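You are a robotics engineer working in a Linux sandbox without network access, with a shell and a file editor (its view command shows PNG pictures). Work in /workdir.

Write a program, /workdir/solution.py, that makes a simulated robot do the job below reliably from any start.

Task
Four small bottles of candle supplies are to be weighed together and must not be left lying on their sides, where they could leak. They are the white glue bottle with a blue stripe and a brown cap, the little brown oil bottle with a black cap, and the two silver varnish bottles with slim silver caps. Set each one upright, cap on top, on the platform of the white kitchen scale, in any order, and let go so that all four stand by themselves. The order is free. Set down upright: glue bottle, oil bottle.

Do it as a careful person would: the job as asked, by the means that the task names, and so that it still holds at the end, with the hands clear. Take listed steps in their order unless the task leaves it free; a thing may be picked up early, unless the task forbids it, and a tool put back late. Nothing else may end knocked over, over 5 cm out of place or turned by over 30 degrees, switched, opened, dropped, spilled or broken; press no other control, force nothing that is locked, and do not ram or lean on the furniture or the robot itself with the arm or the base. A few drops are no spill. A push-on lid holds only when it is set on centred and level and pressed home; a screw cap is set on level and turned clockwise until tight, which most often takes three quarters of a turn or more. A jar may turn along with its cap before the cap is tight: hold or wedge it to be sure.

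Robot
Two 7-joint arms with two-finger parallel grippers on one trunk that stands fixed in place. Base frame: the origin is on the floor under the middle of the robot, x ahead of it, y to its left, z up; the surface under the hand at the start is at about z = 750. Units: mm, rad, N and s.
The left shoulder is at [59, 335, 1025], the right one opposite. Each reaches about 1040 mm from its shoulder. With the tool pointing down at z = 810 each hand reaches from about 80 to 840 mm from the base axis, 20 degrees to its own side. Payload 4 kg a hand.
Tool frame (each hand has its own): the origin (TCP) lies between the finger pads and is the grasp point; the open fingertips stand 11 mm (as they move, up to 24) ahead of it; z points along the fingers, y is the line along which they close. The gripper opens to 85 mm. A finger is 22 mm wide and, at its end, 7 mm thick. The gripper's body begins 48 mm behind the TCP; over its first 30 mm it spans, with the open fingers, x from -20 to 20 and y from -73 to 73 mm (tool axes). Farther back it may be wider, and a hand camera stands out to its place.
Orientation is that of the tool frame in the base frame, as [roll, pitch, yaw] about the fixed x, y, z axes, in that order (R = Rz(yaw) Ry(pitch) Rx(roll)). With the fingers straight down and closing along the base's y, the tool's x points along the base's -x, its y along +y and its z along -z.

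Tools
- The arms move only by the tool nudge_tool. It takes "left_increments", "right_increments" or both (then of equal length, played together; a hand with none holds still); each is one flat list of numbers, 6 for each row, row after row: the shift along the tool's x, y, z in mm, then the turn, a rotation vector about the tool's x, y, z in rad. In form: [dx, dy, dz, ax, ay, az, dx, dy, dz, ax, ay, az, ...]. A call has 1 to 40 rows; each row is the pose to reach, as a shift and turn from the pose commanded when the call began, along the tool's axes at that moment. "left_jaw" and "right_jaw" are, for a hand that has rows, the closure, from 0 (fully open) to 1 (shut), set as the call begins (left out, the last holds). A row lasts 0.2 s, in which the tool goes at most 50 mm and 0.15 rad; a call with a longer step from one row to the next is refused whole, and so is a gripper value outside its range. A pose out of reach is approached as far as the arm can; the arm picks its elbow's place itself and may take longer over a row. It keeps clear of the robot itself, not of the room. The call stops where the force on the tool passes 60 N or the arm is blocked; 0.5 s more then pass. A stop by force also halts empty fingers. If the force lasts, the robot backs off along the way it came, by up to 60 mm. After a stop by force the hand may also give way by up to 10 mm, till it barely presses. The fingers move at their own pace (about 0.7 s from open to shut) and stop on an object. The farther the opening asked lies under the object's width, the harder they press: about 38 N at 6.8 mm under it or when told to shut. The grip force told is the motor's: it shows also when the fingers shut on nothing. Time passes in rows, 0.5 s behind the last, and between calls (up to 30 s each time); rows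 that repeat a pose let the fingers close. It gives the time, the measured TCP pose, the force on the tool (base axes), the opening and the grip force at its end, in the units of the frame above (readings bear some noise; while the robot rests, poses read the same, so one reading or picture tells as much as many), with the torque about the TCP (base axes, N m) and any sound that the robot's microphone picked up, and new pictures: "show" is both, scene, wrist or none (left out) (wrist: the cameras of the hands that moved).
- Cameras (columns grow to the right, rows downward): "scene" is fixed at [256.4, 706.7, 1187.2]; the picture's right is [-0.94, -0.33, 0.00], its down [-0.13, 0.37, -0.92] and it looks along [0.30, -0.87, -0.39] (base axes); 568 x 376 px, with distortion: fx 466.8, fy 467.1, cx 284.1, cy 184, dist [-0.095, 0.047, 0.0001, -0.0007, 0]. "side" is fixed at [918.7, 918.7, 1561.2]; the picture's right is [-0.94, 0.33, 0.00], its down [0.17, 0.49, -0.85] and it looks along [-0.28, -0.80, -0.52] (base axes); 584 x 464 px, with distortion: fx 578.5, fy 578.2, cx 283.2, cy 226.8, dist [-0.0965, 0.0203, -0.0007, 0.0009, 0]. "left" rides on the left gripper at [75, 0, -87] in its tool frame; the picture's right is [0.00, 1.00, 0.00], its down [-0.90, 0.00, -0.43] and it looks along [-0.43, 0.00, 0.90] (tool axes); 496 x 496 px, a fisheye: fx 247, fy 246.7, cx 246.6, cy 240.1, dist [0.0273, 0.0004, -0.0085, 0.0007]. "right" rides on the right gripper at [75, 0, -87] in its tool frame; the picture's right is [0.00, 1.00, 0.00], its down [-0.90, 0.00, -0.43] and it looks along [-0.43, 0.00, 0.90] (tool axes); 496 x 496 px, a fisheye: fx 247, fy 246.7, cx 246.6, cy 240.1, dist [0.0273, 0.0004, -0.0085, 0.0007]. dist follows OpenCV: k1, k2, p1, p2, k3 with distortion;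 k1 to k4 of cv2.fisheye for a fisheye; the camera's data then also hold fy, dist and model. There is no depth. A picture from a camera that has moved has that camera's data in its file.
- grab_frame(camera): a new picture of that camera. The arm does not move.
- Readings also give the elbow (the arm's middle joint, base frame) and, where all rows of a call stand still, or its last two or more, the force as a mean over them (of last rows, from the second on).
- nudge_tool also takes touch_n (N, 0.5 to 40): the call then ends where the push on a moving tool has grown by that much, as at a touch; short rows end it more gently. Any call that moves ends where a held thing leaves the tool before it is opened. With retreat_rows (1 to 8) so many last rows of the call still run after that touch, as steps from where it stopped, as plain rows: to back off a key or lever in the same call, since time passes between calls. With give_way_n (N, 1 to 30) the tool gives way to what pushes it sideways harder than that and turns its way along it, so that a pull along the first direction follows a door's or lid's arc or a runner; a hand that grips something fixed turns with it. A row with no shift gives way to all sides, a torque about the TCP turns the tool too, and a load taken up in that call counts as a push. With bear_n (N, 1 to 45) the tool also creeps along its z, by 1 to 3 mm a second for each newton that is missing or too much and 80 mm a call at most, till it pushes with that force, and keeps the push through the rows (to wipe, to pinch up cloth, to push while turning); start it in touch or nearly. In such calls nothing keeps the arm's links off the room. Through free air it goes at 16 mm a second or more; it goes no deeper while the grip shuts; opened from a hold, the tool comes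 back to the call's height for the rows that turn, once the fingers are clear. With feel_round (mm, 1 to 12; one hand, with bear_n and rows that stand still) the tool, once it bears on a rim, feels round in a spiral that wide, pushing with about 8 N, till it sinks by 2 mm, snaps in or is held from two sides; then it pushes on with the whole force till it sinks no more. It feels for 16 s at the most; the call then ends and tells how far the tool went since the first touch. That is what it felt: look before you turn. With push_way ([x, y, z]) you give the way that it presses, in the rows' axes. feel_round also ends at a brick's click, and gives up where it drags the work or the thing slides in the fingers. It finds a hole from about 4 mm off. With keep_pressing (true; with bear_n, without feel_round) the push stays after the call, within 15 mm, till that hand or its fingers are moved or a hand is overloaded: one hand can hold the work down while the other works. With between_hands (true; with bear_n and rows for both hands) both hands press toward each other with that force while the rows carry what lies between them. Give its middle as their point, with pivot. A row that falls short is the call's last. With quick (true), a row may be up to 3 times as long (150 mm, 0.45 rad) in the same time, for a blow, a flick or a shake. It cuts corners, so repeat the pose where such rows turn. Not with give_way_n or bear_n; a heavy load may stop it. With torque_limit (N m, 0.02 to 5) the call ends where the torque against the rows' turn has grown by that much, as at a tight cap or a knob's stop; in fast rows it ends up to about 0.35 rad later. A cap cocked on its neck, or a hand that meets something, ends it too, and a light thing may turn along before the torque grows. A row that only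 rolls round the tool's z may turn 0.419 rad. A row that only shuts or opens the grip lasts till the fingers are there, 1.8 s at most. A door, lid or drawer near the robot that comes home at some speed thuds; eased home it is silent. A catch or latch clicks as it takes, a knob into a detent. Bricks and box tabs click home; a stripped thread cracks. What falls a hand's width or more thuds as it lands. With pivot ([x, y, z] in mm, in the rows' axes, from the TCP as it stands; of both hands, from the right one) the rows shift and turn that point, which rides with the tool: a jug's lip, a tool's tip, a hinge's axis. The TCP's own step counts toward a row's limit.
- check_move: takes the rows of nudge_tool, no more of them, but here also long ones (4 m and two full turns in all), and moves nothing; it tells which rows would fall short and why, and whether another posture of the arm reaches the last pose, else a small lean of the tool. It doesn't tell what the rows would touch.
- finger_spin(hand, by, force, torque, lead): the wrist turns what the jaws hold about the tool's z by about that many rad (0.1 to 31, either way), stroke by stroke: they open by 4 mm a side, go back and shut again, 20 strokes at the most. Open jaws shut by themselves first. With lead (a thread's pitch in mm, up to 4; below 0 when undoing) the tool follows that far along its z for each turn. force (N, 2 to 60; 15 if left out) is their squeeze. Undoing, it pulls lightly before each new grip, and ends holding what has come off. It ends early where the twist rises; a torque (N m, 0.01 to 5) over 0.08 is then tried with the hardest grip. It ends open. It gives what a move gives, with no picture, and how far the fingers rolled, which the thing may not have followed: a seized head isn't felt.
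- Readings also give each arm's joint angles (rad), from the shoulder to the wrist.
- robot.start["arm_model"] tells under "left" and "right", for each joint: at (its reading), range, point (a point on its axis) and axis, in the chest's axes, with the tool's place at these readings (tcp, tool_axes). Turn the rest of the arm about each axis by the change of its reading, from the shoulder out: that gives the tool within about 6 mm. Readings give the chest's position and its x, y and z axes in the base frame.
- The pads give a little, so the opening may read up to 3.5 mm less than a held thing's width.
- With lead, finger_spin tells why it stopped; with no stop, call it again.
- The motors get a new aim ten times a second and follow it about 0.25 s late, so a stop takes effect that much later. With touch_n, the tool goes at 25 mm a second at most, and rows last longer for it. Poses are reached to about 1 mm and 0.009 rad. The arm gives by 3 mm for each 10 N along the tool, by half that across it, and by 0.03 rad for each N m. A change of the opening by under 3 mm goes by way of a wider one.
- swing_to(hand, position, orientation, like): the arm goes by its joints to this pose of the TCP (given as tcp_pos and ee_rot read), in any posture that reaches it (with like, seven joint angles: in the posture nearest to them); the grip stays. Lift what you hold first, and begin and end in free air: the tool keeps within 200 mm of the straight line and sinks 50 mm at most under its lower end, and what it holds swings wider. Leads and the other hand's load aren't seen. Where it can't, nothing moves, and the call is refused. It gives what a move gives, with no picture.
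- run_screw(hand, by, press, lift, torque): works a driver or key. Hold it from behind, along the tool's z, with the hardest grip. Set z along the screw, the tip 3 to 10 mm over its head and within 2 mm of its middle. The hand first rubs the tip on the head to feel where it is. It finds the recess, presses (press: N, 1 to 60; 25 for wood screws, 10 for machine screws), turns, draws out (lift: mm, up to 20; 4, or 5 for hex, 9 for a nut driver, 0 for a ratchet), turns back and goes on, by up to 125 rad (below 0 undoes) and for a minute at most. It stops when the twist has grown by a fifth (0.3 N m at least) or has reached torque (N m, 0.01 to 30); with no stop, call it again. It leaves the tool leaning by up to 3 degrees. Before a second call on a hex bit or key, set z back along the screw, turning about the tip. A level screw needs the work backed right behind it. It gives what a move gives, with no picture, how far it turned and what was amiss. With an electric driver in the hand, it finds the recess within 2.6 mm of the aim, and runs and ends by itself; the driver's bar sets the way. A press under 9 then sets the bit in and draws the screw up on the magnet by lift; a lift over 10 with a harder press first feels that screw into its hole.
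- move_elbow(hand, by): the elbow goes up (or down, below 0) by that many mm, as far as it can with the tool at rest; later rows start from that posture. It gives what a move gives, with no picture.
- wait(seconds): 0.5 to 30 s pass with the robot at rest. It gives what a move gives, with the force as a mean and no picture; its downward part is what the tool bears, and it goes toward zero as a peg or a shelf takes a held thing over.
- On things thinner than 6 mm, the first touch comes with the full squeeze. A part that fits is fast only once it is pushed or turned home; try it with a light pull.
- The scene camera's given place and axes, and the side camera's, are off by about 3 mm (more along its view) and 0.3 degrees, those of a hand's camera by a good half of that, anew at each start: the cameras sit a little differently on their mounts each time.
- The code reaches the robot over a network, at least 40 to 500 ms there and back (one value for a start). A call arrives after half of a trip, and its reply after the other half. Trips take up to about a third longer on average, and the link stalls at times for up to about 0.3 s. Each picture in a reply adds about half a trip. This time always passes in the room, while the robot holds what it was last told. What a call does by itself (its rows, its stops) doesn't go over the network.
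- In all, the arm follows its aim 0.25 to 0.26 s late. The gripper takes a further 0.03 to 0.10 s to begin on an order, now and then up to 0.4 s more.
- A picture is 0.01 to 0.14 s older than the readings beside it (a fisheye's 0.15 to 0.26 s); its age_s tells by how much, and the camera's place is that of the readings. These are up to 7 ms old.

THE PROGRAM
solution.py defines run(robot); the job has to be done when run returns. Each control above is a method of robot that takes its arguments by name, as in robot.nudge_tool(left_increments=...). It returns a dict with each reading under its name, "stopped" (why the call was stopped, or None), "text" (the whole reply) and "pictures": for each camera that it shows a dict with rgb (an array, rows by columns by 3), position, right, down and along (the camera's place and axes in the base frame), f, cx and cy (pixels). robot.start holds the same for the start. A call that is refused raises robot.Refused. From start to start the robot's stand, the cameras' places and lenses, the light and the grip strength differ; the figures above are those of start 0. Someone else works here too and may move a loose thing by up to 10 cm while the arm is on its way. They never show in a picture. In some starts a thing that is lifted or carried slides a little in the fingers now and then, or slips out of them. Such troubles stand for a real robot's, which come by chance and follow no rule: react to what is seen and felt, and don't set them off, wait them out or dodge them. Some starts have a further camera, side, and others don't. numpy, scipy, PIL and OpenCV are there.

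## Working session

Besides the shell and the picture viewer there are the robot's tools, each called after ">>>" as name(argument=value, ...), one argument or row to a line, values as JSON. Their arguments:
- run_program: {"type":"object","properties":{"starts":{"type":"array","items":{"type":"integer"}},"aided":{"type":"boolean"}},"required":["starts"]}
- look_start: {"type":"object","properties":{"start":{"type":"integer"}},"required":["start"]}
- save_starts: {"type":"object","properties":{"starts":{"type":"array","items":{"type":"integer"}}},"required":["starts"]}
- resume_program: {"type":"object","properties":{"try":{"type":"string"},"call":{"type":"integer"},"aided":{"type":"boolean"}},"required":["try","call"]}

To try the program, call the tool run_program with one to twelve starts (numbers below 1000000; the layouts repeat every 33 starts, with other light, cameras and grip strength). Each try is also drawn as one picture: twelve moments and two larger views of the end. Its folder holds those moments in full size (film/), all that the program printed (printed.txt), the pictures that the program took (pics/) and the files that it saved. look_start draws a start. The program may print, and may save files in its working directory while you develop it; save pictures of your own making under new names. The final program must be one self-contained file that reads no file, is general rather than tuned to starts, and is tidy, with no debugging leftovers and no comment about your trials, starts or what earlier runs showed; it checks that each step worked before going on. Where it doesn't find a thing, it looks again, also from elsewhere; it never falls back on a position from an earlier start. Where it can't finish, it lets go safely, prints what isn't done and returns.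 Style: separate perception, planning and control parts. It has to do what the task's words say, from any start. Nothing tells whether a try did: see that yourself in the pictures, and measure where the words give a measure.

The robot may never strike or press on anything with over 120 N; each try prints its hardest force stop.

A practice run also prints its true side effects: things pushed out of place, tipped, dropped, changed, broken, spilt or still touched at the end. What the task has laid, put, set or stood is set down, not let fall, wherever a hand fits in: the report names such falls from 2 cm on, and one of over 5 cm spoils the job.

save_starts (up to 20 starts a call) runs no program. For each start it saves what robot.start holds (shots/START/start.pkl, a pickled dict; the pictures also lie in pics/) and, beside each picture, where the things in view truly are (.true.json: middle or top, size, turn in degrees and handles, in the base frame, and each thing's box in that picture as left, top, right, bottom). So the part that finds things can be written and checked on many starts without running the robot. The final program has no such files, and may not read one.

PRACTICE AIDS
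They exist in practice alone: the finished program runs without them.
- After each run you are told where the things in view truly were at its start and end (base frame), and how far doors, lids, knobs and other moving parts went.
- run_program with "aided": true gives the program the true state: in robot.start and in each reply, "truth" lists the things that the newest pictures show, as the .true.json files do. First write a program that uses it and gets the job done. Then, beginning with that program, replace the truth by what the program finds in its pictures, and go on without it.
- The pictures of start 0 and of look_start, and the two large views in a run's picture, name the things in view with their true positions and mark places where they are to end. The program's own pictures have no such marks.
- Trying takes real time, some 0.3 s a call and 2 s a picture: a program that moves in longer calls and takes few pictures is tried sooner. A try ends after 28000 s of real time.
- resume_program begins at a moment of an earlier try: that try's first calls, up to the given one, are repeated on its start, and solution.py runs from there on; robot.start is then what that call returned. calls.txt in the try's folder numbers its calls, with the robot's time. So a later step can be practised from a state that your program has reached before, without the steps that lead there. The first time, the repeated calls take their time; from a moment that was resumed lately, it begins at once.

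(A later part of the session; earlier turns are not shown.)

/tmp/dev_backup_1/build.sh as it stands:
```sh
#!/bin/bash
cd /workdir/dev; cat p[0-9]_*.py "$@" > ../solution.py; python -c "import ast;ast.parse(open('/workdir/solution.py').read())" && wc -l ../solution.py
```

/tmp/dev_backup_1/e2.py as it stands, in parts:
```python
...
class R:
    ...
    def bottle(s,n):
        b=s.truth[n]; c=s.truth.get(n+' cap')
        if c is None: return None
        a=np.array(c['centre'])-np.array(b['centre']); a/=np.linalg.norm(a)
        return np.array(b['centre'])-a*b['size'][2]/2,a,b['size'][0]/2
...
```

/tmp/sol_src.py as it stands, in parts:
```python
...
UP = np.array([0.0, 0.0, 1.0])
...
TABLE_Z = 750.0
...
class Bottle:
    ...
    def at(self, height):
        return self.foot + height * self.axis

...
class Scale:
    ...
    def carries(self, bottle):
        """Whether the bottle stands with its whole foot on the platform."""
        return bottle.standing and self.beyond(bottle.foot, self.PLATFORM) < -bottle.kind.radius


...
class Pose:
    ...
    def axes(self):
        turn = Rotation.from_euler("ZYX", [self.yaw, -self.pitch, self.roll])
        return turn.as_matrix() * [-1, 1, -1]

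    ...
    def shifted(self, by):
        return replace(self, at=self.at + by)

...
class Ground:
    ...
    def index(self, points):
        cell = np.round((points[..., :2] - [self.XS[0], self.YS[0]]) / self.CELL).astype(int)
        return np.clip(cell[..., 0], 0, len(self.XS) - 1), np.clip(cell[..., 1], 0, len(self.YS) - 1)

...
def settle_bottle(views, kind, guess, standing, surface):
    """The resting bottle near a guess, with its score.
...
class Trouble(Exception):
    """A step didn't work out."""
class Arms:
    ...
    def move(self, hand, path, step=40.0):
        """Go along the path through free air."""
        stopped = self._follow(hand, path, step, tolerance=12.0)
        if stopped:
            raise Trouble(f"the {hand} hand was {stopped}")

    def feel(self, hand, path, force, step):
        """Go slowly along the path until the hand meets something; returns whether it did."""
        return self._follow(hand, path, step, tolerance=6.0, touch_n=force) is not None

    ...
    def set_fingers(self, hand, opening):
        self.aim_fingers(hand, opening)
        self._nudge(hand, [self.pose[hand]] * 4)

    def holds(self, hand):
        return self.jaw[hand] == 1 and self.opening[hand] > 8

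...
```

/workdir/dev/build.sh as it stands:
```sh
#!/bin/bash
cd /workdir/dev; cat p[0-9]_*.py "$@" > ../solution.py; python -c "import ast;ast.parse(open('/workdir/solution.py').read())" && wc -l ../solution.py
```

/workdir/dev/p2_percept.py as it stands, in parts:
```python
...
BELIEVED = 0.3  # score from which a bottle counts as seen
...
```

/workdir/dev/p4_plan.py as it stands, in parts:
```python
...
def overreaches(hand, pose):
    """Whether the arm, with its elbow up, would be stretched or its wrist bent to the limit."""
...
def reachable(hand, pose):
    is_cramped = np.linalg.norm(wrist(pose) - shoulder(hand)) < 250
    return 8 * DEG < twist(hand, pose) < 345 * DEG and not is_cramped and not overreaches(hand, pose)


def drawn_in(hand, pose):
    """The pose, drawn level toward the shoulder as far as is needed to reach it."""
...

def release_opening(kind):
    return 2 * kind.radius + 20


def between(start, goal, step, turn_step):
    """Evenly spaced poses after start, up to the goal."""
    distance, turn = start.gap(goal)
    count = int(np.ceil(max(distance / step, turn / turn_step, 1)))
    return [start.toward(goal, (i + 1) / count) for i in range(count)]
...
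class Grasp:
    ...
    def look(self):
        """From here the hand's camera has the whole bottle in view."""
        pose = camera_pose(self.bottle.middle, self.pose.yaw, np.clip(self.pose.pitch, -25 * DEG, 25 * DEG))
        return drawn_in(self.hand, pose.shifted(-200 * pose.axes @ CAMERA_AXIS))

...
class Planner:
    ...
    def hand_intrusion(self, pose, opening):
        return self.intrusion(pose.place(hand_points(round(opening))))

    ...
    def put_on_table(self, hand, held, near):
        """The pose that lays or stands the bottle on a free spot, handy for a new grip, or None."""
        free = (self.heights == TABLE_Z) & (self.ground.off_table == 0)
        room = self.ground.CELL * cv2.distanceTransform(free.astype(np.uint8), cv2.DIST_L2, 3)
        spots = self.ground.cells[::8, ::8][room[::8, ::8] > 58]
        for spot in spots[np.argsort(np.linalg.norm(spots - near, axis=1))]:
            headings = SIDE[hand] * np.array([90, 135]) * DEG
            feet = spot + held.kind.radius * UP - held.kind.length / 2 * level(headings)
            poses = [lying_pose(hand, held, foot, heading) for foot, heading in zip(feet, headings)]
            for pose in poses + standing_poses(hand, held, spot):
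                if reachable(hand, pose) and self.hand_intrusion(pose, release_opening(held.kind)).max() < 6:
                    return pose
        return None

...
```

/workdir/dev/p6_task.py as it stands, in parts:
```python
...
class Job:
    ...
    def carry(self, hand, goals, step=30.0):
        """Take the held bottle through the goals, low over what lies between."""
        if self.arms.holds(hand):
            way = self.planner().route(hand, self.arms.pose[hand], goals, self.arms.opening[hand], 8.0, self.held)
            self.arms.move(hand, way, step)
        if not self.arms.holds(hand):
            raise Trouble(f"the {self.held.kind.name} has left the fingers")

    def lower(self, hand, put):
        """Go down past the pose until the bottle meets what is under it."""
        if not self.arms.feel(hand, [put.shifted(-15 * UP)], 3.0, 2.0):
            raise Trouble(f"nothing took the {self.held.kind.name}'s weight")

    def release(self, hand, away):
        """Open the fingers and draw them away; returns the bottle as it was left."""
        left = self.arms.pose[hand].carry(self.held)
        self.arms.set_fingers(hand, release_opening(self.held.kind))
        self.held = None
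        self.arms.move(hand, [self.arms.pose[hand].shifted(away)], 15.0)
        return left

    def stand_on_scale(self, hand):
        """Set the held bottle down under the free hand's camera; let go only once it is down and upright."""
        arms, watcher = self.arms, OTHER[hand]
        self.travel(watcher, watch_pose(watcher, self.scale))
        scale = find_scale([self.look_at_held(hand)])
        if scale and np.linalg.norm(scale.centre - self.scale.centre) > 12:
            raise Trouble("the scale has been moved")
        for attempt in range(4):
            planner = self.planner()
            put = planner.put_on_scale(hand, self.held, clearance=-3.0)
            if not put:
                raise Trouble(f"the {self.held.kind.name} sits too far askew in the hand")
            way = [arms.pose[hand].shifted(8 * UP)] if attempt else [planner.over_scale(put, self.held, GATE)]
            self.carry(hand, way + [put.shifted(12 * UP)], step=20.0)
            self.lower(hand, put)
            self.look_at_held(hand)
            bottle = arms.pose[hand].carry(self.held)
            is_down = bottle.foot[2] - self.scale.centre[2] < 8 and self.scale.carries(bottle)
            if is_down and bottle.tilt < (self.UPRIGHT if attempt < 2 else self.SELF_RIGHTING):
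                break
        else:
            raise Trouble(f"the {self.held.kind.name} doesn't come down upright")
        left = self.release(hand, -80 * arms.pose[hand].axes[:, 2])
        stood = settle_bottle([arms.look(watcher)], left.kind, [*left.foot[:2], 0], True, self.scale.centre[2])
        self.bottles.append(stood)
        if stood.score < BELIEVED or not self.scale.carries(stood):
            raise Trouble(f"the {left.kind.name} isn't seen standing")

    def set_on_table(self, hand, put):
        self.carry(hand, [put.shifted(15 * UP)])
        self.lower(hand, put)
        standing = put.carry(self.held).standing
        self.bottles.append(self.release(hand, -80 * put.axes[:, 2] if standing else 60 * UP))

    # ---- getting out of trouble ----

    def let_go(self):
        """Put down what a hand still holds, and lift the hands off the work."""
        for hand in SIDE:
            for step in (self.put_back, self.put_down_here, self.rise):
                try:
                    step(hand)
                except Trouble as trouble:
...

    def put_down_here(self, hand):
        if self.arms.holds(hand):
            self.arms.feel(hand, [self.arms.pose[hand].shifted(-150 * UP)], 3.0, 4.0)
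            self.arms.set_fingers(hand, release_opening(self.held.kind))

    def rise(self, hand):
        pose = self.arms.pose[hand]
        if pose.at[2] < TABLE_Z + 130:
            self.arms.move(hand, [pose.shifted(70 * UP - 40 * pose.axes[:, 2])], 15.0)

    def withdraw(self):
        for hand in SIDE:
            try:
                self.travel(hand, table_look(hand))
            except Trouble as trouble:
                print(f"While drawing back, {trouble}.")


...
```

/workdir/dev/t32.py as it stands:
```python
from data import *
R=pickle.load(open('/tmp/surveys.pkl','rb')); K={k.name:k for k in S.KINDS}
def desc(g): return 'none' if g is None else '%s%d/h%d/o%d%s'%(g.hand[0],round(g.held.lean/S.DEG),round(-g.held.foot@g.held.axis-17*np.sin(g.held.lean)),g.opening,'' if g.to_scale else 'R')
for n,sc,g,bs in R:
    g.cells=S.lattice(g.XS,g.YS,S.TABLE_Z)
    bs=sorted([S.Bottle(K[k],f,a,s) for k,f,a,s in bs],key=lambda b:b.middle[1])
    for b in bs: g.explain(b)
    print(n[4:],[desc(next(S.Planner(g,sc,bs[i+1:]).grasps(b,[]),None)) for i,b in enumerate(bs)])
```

```bash
cd /workdir && cat dev/tail.py dev/scr1.py; ls runs | tail; cat runs/031_start71/printed.txt | cut -c1-200 | head -120
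```

```text
# ---- dev tail ----
import pickle as _pickle, time as _time, traceback as _tb
_run = run
_NAMES={'wick glue bottle':GLUE,'rose oil bottle':OIL,'base coat bottle':VARNISH,'top coat bottle':VARNISH}
class _Proxy:
    def __init__(s,robot):
        s._r=robot; s.Refused=robot.Refused; s.start=robot.start; s.log=[]; s.truth={}; s.fresh=set(); s.last=robot.start; s.n=0; s._note(robot.start)
    def _note(s,r):
        for t in r.get('truth',[]):
            if 'bottle' in t['name'] or 'pan' in t['name']: s.truth[t['name']]=t
    def __getattr__(s,name):
        f=getattr(s._r,name)
        def call(**kw):
            r=f(**kw); s.n+=1; s._note(r)
            if name=='nudge_tool':
                s.last=r
                if r['stopped'] and 'changed by as much' not in r['stopped']: print('   STOP',s.n,r['stopped'][:150])
            if name=='check_move' and any('short' in k for k in r): print('   CHECK',s.n,r['text'][:260].replace('\n',' '))
            if name=='grab_frame': s.log.append((s.n,_tb.extract_stack()[-3].name,r['pictures'],{k:v for k,v in s.last.items() if k not in('pictures','truth')},{t['name']:t for t in r.get('truth',[])},dict(s.truth),s.job.held and (s.job.held.kind.name,s.job.held.foot,s.job.held.axis)))
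            return r
        return call
    def true(s,b):
        out=[]
        for n,k in _NAMES.items():
            if k is b.kind and n in s.truth and n+' cap' in s.truth:
                c=np.array(s.truth[n]['centre']); a=unit(np.array(s.truth[n+' cap']['centre'])-c)
                out.append(Bottle(k,c-a*s.truth[n]['size'][2]/2,a,s.truth[n]['tilt']))
        return min(out,key=lambda t:np.linalg.norm(t.middle-b.middle)) if out else None
    def show(s,tag,b):
        t=s.true(b); e='' if t is None else 'err %s %.1f true tilt %s'%(np.round(b.foot-t.foot).astype(int),np.degrees(np.arccos(np.clip(b.axis@t.axis,-1,1))),t.score)
        print('  %d %s %s %.2f %s tilt %.0f'%(s.n,tag,b.kind.name[:4],b.score,np.round(b.foot).astype(int),b.tilt/DEG),e)
def _instrument(p):
    def wrap(name,after):
        f=getattr(Job,name)
        def g(self,*a,**k):
            r=f(self,*a,**k); after(self,r,*a); return r
        setattr(Job,name,g)
    def survey(j,r):
        print('  %d survey t=%.0f scale'%(p.n,p.last['time']),np.round(j.scale.centre),round(j.scale.yaw/DEG,1),[(b.kind.name[0],round(b.score,2),'S' if b.standing else 'L',*map(int,b.middle[:2])) for b in j.bottles])
    wrap('survey',survey)
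    wrap('look_closely',lambda j,r,h,b:p.show('close',r))
    wrap('look_at_held',lambda j,r,h:p.show('held w%.1f'%j.arms.opening[h],j.arms.pose[h].carry(j.held)))
    wrap('stand_on_scale',lambda j,r,h:p.show('stood',j.bottles[-1]))
    wrap('choose_grasp',lambda j,g,b:g and print('  %d grasp'%p.n,b.kind.name[:4],g.hand,'lean %.0f yaw %.0f roll %.0f h %.0f w %.0f open %.0f put yaw %.0f'%(g.held.lean/DEG,g.pose.yaw/DEG,g.pose.roll/DEG,-g.held.foot@g.held.axis-17*np.sin(g.held.lean),g.width,g.opening,g.put.yaw/DEG),g.to_scale))
def _before(job,p): pass
def run(robot):
    p=_Proxy(robot)
    if not hasattr(Job,'_plain'): Job._plain=dict(Job.__dict__)
    for k,v in Job._plain.items():
        if callable(v) and not k.startswith('__'): setattr(Job,k,v)
    _instrument(p)
    try:
        p.job=Job(p); _before(p.job,p); p.job.run()
    except Exception: _tb.print_exc(file=__import__('sys').stdout)
    print('time',p.last['time'],'calls',p.n,'pics',len(p.log))
    _pickle.dump(p.log,open('log.pkl','wb'))
    print('END'+' '*3000)

def _lay(job,bottle,x,y,heading,standing,surface,rng):
    others=[o for o in job.bottles if o is not bottle]; P=Planner(job.ground,job.scale,others); k=bottle.kind
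    for hand in rng.permutation(list(SIDE)):
      for lean in ([45,40,35] if standing else [0,15,-15,30,-30,45,-45]):
        held=grip_of(k,lean*DEG,k.grip_height)
        pose=lying_pose(hand,held,bottle.foot,np.arctan2(bottle.axis[1],bottle.axis[0]))
        if standing: put=standing_poses(hand,held,np.array([x,y,surface]))[1]
        else: put=lying_pose(hand,held,np.array([x,y,surface+k.radius])-k.length/2*level(heading),heading)
        g=Grasp(str(hand),bottle,pose,held,2*k.radius,2*k.radius+26,False,put)
        if not(reachable(hand,pose) and reachable(hand,put) and reachable(hand,g.look)): continue
        if P.hand_intrusion(put,release_opening(k)).max()>0 or P.intrusion(put.carry(held).surface()).max()>2 or P.hand_intrusion(pose,g.opening).max()>3: continue
        job.travel(OTHER[hand],standby_pose(OTHER[hand],job.scale))
        way=[job.arms.pose[hand]]
        for goal in (g.look,g.pose,g.put): way+=[drawn_in(hand,q) for q in between(way[-1],goal,150,.5)]
        if not job.arms.can_follow(g.hand,way[1:]): continue
        job.pick(g,job.look_closely(g,bottle)); job.set_on_table(g.hand,put)
        print('  SCRAMBLED',k.name,int(x),int(y),int(heading/DEG),standing,surface,hand,lean); return True
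    return False
def _before(job,p):
    rng=np.random.default_rng(int(p.start['left_tcp_pos'][2]*10+p.start['right_tcp_pos'][0]*10))
    job.survey(); c=job.scale.centre
    for bottle in [job.bottles[i] for i in rng.permutation(4)[:3]]:
        for t in range(40):
            mode=rng.choice(['lie','stand','scale'],p=[.6,.2,.2]) if t%8==0 else mode
            if mode=='scale': x,y,z=c[0]+rng.uniform(-90,20),c[1]+rng.uniform(-20,40),c[2]
            else: x,y,z=c[0]+rng.uniform(-400,-170),c[1]+rng.uniform(-380,330),750.
            try:
                if _lay(job,bottle,x,y,rng.uniform(-np.pi,np.pi),mode=='stand',z,rng): break
            except Trouble as e:
                print('  scramble trouble',e); job.let_go(); job.tried=[]; return
    job.tried=[]; print('  ---- scrambled at call',p.n)
029_start63
030_start67
030_start68
030_start69
031_start70
031_start71
031_start72
031_start73
031_start74
031_start75
  8 survey t=10 scale [845.  25. 768.] 0.1 [('g', 0.88, 'L', 620, -286), ('o', 0.82, 'L', 552, 28), ('v', 0.59, 'L', 549, 189), ('v', 0.59, 'L', 549, -126)]
  12 close glue 0.91 [ 590 -258  766] tilt 90 err [1 0 0] 0.7 true tilt 90
  SCRAMBLED glue bottle 595 -320 -95 False 750.0 right 0
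  24 close varn 0.66 [547 -86 765] tilt 90 err [-1  2  1] 1.5 true tilt 88
  SCRAMBLED varnish bottle 492 -268 -12 False 750.0 left -15
  36 close varn 0.73 [548 232 765] tilt 90 err [-2  0  1] 1.5 true tilt 88
  SCRAMBLED varnish bottle 510 -32 -57 True 750.0 left 45
  ---- scrambled at call 44
  52 survey t=141 scale [845.  25. 768.] 0.1 [('g', 0.86, 'L', 597, -319), ('o', 0.82, 'L', 552, 28), ('v', 0.6, 'L', 498, -269), ('v', 0.56, 'S', 511, -31)]
  54 grasp glue right lean 45 yaw -95 roll 0 h 32 w 33 open 59 put yaw 11 True
  56 close glue 0.93 [ 600 -279  766] tilt 90 err [ 0 -1  0] 0.0 true tilt 90
  62 held w32.5 glue 0.85 [646  24 793] tilt 1 err [3 0 1] 1.3 true tilt 1
  65 held w32.5 glue 0.70 [872 -17 769] tilt 1 err [2 1 1] 0.8 true tilt 0
  68 stood glue 0.93 [872 -19 768] tilt 0 err [ 2 -1  0] 0.0 true tilt 0
  70 grasp varn right lean 40 yaw -12 roll 0 h 26 w 31 open 57 put yaw 16 True
  72 close varn 0.67 [ 459 -262  765] tilt 90 err [2 0 1] 1.4 true tilt 88
  78 held w16.5 varn 0.57 [697  39 814] tilt 72 err [4 2 1] 1.1 true tilt 72
Looking again, since the varnish bottle sits too far askew in the hand.
While letting go, the right hand fell short by 25 mm and 0.00 rad.
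While letting go, the right hand fell short by 89 mm and 0.01 rad.
  92 survey t=253 scale [845.  26. 768.] 0.5 [('g', 0.94, 'S', 871, -17), ('o', 0.82, 'L', 551, 28), ('v', 0.58, 'S', 511, -31), ('v', 0.48, 'S', 627, -45)]
  94 grasp varn right lean 45 yaw 17 roll 0 h 26 w 31 open 57 put yaw 1 True
  96 close varn 0.56 [629 -47 750] tilt 0 err [2 1 0] 0.0 true tilt 0
  102 held w30.6 varn 0.63 [643  26 807] tilt 0 err [ 1  0 -1] 1.2 true tilt 1
  105 held w30.6 varn 0.54 [871  69 768] tilt 1 err [0 1 0] 0.6 true tilt 1
  108 stood varn 0.77 [871  67 768] tilt 0 err [ 2 -1  0] 0.0 true tilt 0
  110 grasp varn right lean 45 yaw 24 roll 0 h 26 w 31 open 57 put yaw 13 True
  112 close varn 0.51 [511 -30 750] tilt 0 err [0 1 0] 0.0 true tilt 0
  118 held w30.6 varn 0.60 [641  24 789] tilt 0 err [ 3  1 -1] 0.4 true tilt 0
  121 held w30.6 varn 0.67 [810 -16 768] tilt 0 err [1 0 0] 1.2 true tilt 1
  124 stood varn 0.61 [811 -17 768] tilt 0 err [ 2 -1  0] 0.0 true tilt 0
  126 grasp oil  right lean 45 yaw -82 roll 0 h 27 w 23 open 49 put yaw 18 True
  128 close oil  0.86 [547  65 762] tilt 90 err [ 0 -1 -1] 1.6 true tilt 92
   STOP 132 stopped in row 20 (right hand): the held thing left the tool; the commanded pose is now the measured one
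Looking again, since the right hand was stopped in row 20 (right hand): the held thing left the tool; the commanded pose is now the measured one.
  141 survey t=374 scale [845.  25. 768.] 0.2 [('g', 0.94, 'S', 870, -17), ('v', 0.81, 'S', 809, -16), ('v', 0.73, 'S', 868, 66), ('o', 0.62, 'L', 656, 7)]
  143 grasp oil  right lean 0 yaw -6 roll 0 h 27 w 23 open 49 put yaw -90 False
  145 close oil  0.78 [620  11 762] tilt 90 err [ 1  0 -1] 1.5 true tilt 92
  160 survey t=428 scale [845.  25. 768.] 0.0 [('g', 0.96, 'S', 870, -17), ('o', 0.82, 'L', 630, 10), ('v', 0.82, 'S', 809, -16), ('v', 0.73, 'S', 869, 67)]
  162 grasp oil  right lean 45 yaw -89 roll 0 h 27 w 23 open 49 put yaw 3 True
  164 close oil  0.85 [630  46 762] tilt 90 err [ 0 -2 -1] 1.7 true tilt 92
  170 held w22.5 oil  0.74 [643  25 789] tilt 1 err [3 0 1] 0.4 true tilt 1
  173 held w22.5 oil  0.82 [809  66 768] tilt 1 err [2 1 0] 0.8 true tilt 0
  176 stood oil  0.89 [809  65 768] tilt 0 err [ 2 -1  0] 0.0 true tilt 0
  184 survey t=492 scale [845.  25. 768.] 0.0 [('g', 0.97, 'S', 870, -17), ('o', 0.92, 'S', 806, 65), ('v', 0.81, 'S', 809, -16), ('v', 0.73, 'S', 869, 67)]
All four bottles stand on the scale.
time 505.5 calls 186 pics 47
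END                                                                                                                                                                                                     
```

```bash
cd /workdir && ls runs/031_start71 | head; sed -n 76,90p runs/031_start71/calls.txt | cut -c1-420; python - <<'E'
import pickle,numpy as np
import sys
sys.path.insert(0,'.')
L=pickle.load(open('runs/031_start71/log.pkl','rb'))
for e in L:
    if 70<=e[0]<=88:
        print(e[0],e[1],{k:v for k,v in e[3].items() if k.startswith('right')}, e[6])
E
```

```text
calls.txt
film
film.png
log.pkl
pics
printed.txt
solution.py
76 212.4 s nudge_tool
77 215.4 s nudge_tool
78 215.8 s grab_frame
79 220.8 s nudge_tool
80 226.4 s nudge_tool
81 227.9 s nudge_tool
82 230.0 s nudge_tool
83 231.8 s nudge_tool
84 238.0 s nudge_tool
85 241.4 s nudge_tool
86 246.2 s nudge_tool
87 246.5 s grab_frame
88 247.0 s grab_frame
89 250.5 s nudge_tool
90 253.0 s nudge_tool
72 look_closely {'right_tcp_pos': [525.0, -272.9, 855.7], 'right_ee_rot': [-3.141, -0.44, 2.927], 'right_contact_force': [0.3, -0.1, 1.0], 'right_wrist_torque': [0.02, -0.02, -0.01], 'right_grip_width': 85.1, 'right_finger_force': 0.0, 'right_joint angles': [-0.237, 0.967, -0.613, 1.208, 0.304, 1.499, 2.592], 'right_elbow': [390.7, -417.8, 1268.9], "right joints allow a turn about the tool's z of": [6.283, -0.873]} None
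78 look_at_held {'right_tcp_pos': [625.9, 18.1, 847.2], 'right_ee_rot': [3.138, 0.876, -2.861], 'right_contact_force': [-1.5, 0.7, -0.2], 'right_wrist_torque': [-0.02, 0.0, 0.03], 'right_grip_width': 16.5, 'right_finger_force': 29.9, 'right_joint angles': [1.325, 1.035, 1.03, 1.911, 0.745, -0.459, 1.609], 'right_elbow': [153.8, 20.8, 1234.6]} ('varnish bottle', array([19.83168096,  0.        , 33.81434246]), array([-0.76604444, -0.        , -0.64278761]))
87 look_with_both {'right_tcp_pos': [633.0, -172.1, 963.0], 'right_ee_rot': [3.133, -0.007, 3.138], 'right_contact_force': [-0.1, -0.3, 0.7], 'right_wrist_torque': [0.01, 0.03, -0.03], 'right_grip_width': 3.0, 'right_finger_force': 0.1, 'right_joint angles': [0.094, 0.785, -0.387, 1.0, 0.264, 1.403, 2.717], 'right_elbow': [357.8, -305.5, 1323.5]} None
88 look_with_both {'right_tcp_pos': [633.0, -172.1, 963.0], 'right_ee_rot': [3.133, -0.007, 3.138], 'right_contact_force': [-0.1, -0.3, 0.7], 'right_wrist_torque': [0.01, 0.03, -0.03], 'right_grip_width': 3.0, 'right_finger_force': 0.1, 'right_joint angles': [0.094, 0.785, -0.387, 1.0, 0.264, 1.403, 2.717], 'right_elbow': [357.8, -305.5, 1323.5]} None
```

```bash
cd /workdir && cat > solution.py <<'E'
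def run(robot):
    print(robot.start['text'][:1500])
E
```

```text
(no output)
```

>>> resume_program(
  try="031_start71",
  call=81,
)

```text
start 71: the program ran to its end; ended at 228 s after 0 calls; force stops 0; side effects: varnish/cap is still touched; picture: runs/032_start71/film.png
truly, at the start (base frame, mm): wick glue bottle middle [604.0, -273.0, 766.0], turned -135.0 degrees; kitchen scale pan top [843.0, 25.0, 768.0], turned -90.0 degrees; rose oil bottle middle [550.0, 41.0, 762.0], turned 11.0 degrees; top coat bottle middle [550.0, 211.0, 765.0], turned -90.0 degrees; base coat bottle middle [548.0, -108.0, 765.0], turned -14.0 degrees; top coat bottle cap middle [550.0, 171.0, 766.0], turned -90.0 degrees; soy wax cube middle [549.0, 103.0, 759.0], turned -86.0 degrees; base coat bottle cap middle [548.0, -148.0, 766.0], turned -14.0 degrees; soy wax cube middle [550.0, 282.0, 759.0], turned -90.0 degrees; green wax cactus middle [550.0, -220.0, 764.0], turned -90.0 degrees; soy wax cube middle [550.0, -40.0, 759.0], turned -90.0 degrees; rose oil bottle cap middle [555.0, 5.0, 761.0], turned 11.0 degrees; seven-cup succulent mould middle [761.0, -163.0, 836.0], turned -80.0 degrees; wick glue bottle cap middle [634.0, -303.0, 766.0], turned -135.0 degrees; round candle glass middle [760.0, 160.0, 773.0], turned -90.0 degrees
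truly, at the end (base frame, mm): wick glue bottle middle [870.0, -18.0, 789.0], turned -34.0 degrees; kitchen scale pan top [843.0, 25.0, 768.0], turned -90.0 degrees; rose oil bottle middle [550.0, 41.0, 762.0], turned 11.0 degrees; top coat bottle middle [511.0, -31.0, 770.0], turned -15.0 degrees; base coat bottle middle [628.0, -48.0, 771.0], turned -22.0 degrees; base coat bottle cap middle [628.0, -48.0, 810.0], turned -22.0 degrees; soy wax cube middle [550.0, -40.0, 759.0], turned -90.0 degrees; kitchen scale tare button middle [739.0, -30.0, 769.0], slid to -0.0 (shut 0.0, open 2.0); rose oil bottle cap middle [555.0, 5.0, 761.0], turned 11.0 degrees; tabbed wick middle [800.0, 215.0, 785.0], turned -90.0 degrees; top coat bottle cap middle [511.0, -31.0, 810.0], turned -15.0 degrees; tabbed wick middle [832.0, 227.0, 785.0], turned -90.0 degrees; tabbed wick middle [864.0, 239.0, 785.0], turned -90.0 degrees; brown mailer box middle [752.0, 300.0, 763.0], turned -88.0 degrees; round candle glass middle [760.0, 160.0, 773.0], turned -90.0 degrees; seven-cup succulent mould middle [761.0, -163.0, 836.0], turned -80.0 degrees
truly, parts that move: tool case lid turns from 0 (shut) to 100 (open) degrees: -0 at the start, -0 to -0 on the way, -0 at the end; kitchen scale tare button slides from 0 (shut) to 2 (open) mm: -0 at the start, -0 to -0 on the way, -0 at the end
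time: 227.9
left_tcp_pos: [770.6, 240.9, 905.1]
left_ee_rot: [3.14, -0.785, -1.257]
left_contact_force: [0.1, -0.2, 0.2]
left_wrist_torque: [0.0, 0.01, -0.01]
left_grip_width: 4.0
left_finger_force: 0.0
left_joint angles: [0.08, 1.105, 0.731, 0.927, 1.709, -1.518, -1.25]
left_elbow: [435.3, 304.4, 1212.7]
right_tcp_pos: [637.7, -53.9, 826.9]
right_ee_rot: [-3.141, -0.384, 2.56]
right_contact_force: [0.3, 0.3, -0.3]
right_wrist_torque: [0.0, -0.04, 0.0]
right_grip_width: 16.4
right_finger_force: 29.5
right_joint angles: [0.211, 1.269, -0.469, 0.485, 0.127, 1.646, 2.145]
right_elbow: [450.3, -253.2, 1151.9]
right joints allow a turn about the tool's z of: [5.411, -0.873]
chest position: [0.1, -0.1, 1024.9]
chest axes: [[1.0, 0.0, 0.0], [0.0, 1.0, 0.0], [0.0, 0.0, 1.0]]
stopped in row 3 (right hand): the force on the tool changed by as much as was asked; the commanded pose now lies on the row's line, as far along as the tool got
```

>>> resume_program(
  try="031_start71",
  call=82,
)

```text
start 71: the program ran to its end; ended at 230 s after 0 calls; force stops 0; side effects: none; picture: runs/033_start71/film.png
truly, at the start (base frame, mm): wick glue bottle middle [604.0, -273.0, 766.0], turned -135.0 degrees; kitchen scale pan top [843.0, 25.0, 768.0], turned -90.0 degrees; rose oil bottle middle [550.0, 41.0, 762.0], turned 11.0 degrees; top coat bottle middle [550.0, 211.0, 765.0], turned -90.0 degrees; base coat bottle middle [548.0, -108.0, 765.0], turned -14.0 degrees; top coat bottle cap middle [550.0, 171.0, 766.0], turned -90.0 degrees; soy wax cube middle [549.0, 103.0, 759.0], turned -86.0 degrees; base coat bottle cap middle [548.0, -148.0, 766.0], turned -14.0 degrees; soy wax cube middle [550.0, 282.0, 759.0], turned -90.0 degrees;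 green wax cactus middle [550.0, -220.0, 764.0], turned -90.0 degrees; soy wax cube middle [550.0, -40.0, 759.0], turned -90.0 degrees; rose oil bottle cap middle [555.0, 5.0, 761.0], turned 11.0 degrees; seven-cup succulent mould middle [761.0, -163.0, 836.0], turned -80.0 degrees; wick glue bottle cap middle [634.0, -303.0, 766.0], turned -135.0 degrees; round candle glass middle [760.0, 160.0, 773.0], turned -90.0 degrees
truly, at the end (base frame, mm): wick glue bottle middle [870.0, -18.0, 789.0], turned -34.0 degrees; kitchen scale pan top [843.0, 25.0, 768.0], turned -90.0 degrees; rose oil bottle middle [550.0, 41.0, 762.0], turned 11.0 degrees; top coat bottle middle [511.0, -31.0, 770.0], turned -15.0 degrees; base coat bottle middle [627.0, -48.0, 770.0], turned -22.0 degrees; base coat bottle cap middle [627.0, -48.0, 810.0], turned -22.0 degrees; soy wax cube middle [550.0, -40.0, 759.0], turned -90.0 degrees; kitchen scale tare button middle [739.0, -30.0, 769.0], slid to -0.0 (shut 0.0, open 2.0); rose oil bottle cap middle [555.0, 5.0, 761.0], turned 11.0 degrees; tabbed wick middle [800.0, 215.0, 785.0], turned -90.0 degrees; top coat bottle cap middle [511.0, -31.0, 810.0], turned -15.0 degrees; tabbed wick middle [832.0, 227.0, 785.0], turned -90.0 degrees; tabbed wick middle [864.0, 239.0, 785.0], turned -90.0 degrees; brown mailer box middle [752.0, 300.0, 763.0], turned -88.0 degrees; round candle glass middle [760.0, 160.0, 773.0], turned -90.0 degrees; seven-cup succulent mould middle [761.0, -163.0, 836.0], turned -80.0 degrees
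truly, parts that move: kitchen scale tare button slides from 0 (shut) to 2 (open) mm: -0 at the start, -0 to -0 on the way, -0 at the end
time: 230.0
left_tcp_pos: [770.6, 240.9, 905.1]
left_ee_rot: [3.14, -0.785, -1.257]
left_contact_force: [0.1, -0.2, 0.2]
left_mean force: [-0.03, 0.06, -0.05]
left_wrist_torque: [-0.01, 0.0, -0.02]
left_grip_width: 3.7
left_finger_force: 0.1
left_joint angles: [0.08, 1.105, 0.731, 0.927, 1.709, -1.518, -1.25]
left_elbow: [435.3, 308.5, 1211.6]
right_tcp_pos: [637.7, -54.1, 826.8]
right_ee_rot: [3.141, -0.384, 2.56]
right_contact_force: [0.1, -0.6, 0.0]
right_mean force: [-0.01, -0.14, -0.2]
right_wrist_torque: [-0.02, -0.01, 0.0]
right_grip_width: 51.3
right_finger_force: 0.0
right_joint angles: [0.211, 1.269, -0.469, 0.485, 0.127, 1.646, 2.145]
right_elbow: [455.3, -248.7, 1152.5]
right joints allow a turn about the tool's z of: [5.411, -0.873]
chest position: [0.1, -0.1, 1024.9]
chest axes: [[1.0, 0.0, 0.0], [0.0, 1.0, 0.0], [0.0, 0.0, 1.0]]
```

```bash
cd /workdir && dev/build.sh
```

```text
1337 ../solution.py
```

```bash
cd /workdir && cp -r dev /tmp/dev_backup_3 && python - <<'E'
import re
p='dev/p4_plan.py'; s=open(p).read()
s=s.replace('''def release_opening(kind):
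    return 2 * kind.radius + 20
''','''def release_opening(kind):
    return 2 * kind.radius + 20


def retreat(pose, held):
    """Where the opened hand goes to get clear of the bottle that it has set down."""
    return pose.shifted(-80 * pose.axes[:, 2] if pose.carry(held).standing else 60 * UP)
''')
old='''                if reachable(hand, pose) and self.hand_intrusion(pose, release_opening(held.kind)).max() < 6:
                    return pose
'''
new='''                if (reachable(hand, pose) and not overreaches(hand, retreat(pose, held))
                        and self.hand_intrusion(pose, release_opening(held.kind)).max() < 6):
                    return pose
'''
assert old in s; s=s.replace(old,new); open(p,'w').write(s)

p='dev/p6_task.py'; s=open(p).read()
old=s[s.index('    def release(self, hand, away):'):s.index('    def stand_on_scale')]
new='''    def release(self, hand):
        """Open the fingers and draw them away; the bottle becomes the last of the known ones."""
        pose, held = self.arms.pose[hand], self.held
        self.arms.set_fingers(hand, release_opening(held.kind))
        self.bottles, self.held = self.bottles + [pose.carry(held)], None
        self.arms.move(hand, [retreat(pose, held)], 15.0)

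'''
s=s.replace(old,new)
old=s[s.index('        left = self.release(hand, -80'):s.index('    # ---- getting out of trouble')]
new='''        self.release(hand)
        stood = settle_bottle([arms.look(watcher)], bottle.kind, [*bottle.foot[:2], 0], True, self.scale.centre[2])
        self.bottles[-1] = stood
        if stood.score < BELIEVED or not self.scale.carries(stood):
            raise Trouble(f"the {bottle.kind.name} isn't seen standing")

    def set_on_table(self, hand, put):
        self.carry(hand, [put.shifted(15 * UP)])
        self.lower(hand, put)
        self.release(hand)

'''
s=s.replace(old,new)
old=s[s.index('    def put_down_here'):s.index('    def withdraw')]
new='''    def put_down_here(self, hand):
        if self.arms.holds(hand):
            pose = self.arms.pose[hand]
            try:
                self.arms.feel(hand, [drawn_in(hand, pose.shifted((TABLE_Z - pose.at[2]) * UP))], 3.0, 4.0)
            finally:
                self.arms.set_fingers(hand, release_opening(self.held.kind))

    def rise(self, hand):
        pose = self.arms.pose[hand]
        if pose.at[2] < TABLE_Z + 130:
            self.arms.move(hand, [drawn_in(hand, pose.shifted(70 * UP - 40 * pose.axes[:, 2]))], 15.0)

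'''
s=s.replace(old,new); open(p,'w').write(s)
E
dev/build.sh; awk 'length>120' solution.py; timeout 550 python dev/t32.py 2>&1 | tail -25 | cut -c1-160
```

```text
1344 ../solution.py
start18 ['r35/h32/o58', 'r45/h26/o56', 'r45/h27/o49', 'r45/h26/o56']
start19 ['r35/h32/o58', 'r45/h26/o56', 'r45/h27/o49', 'r45/h26/o56']
start20 ['r35/h32/o58', 'r45/h26/o56', 'r45/h27/o49', 'r45/h26/o56']
start21 ['r35/h32/o58', 'r45/h26/o56', 'r45/h27/o49', 'r45/h26/o56']
start22 ['r35/h32/o58', 'r45/h26/o56', 'r45/h27/o49', 'r45/h26/o56']
start9 ['r35/h32/o58', 'r45/h26/o56', 'r45/h27/o49', 'r45/h26/o56']
start27 ['r35/h32/o58', 'r45/h26/o56', 'r45/h27/o49', 'r45/h26/o56']
start28 ['r35/h32/o58', 'r45/h26/o56', 'r45/h27/o49', 'r45/h26/o56']
start29 ['r35/h32/o58', 'r45/h26/o56', 'r45/h27/o49', 'r45/h26/o56']
start30 ['r35/h32/o58', 'r45/h26/o56', 'r45/h27/o49', 'r45/h26/o56']
start31 ['r35/h32/o58', 'r45/h26/o56', 'r45/h27/o49', 'r45/h26/o56']
start32 ['r35/h32/o58', 'r45/h26/o56', 'r45/h27/o49', 'r45/h26/o56']
start40 ['r35/h32/o58', 'r45/h26/o56', 'r45/h27/o49', 'r45/h26/o56']
start41 ['r35/h32/o58', 'r45/h26/o56', 'r45/h27/o49', 'r45/h26/o56']
start42 ['r35/h32/o58', 'r45/h26/o56', 'r45/h27/o49', 'r45/h26/o56']
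start43 ['r35/h32/o58', 'r45/h26/o56', 'r45/h27/o49', 'r45/h26/o56']
start45 ['r35/h32/o58', 'r45/h26/o56', 'r45/h27/o49', 'r45/h26/o56']
start46 ['r35/h32/o58', 'r45/h26/o56', 'r45/h27/o49', 'r45/h26/o56']
start47 ['r35/h32/o58', 'r45/h26/o56', 'r45/h27/o49', 'r45/h26/o56']
start48 ['r35/h32/o58', 'r45/h26/o56', 'r45/h27/o49', 'r45/h26/o56']
start49 ['r35/h32/o58', 'r45/h26/o56', 'r45/h27/o49', 'r45/h26/o56']
start50 ['r35/h32/o58', 'r45/h26/o56', 'r45/h27/o49', 'r45/h26/o56']
start51 ['r35/h32/o58', 'r45/h26/o56', 'r45/h27/o49', 'r45/h26/o56']
```

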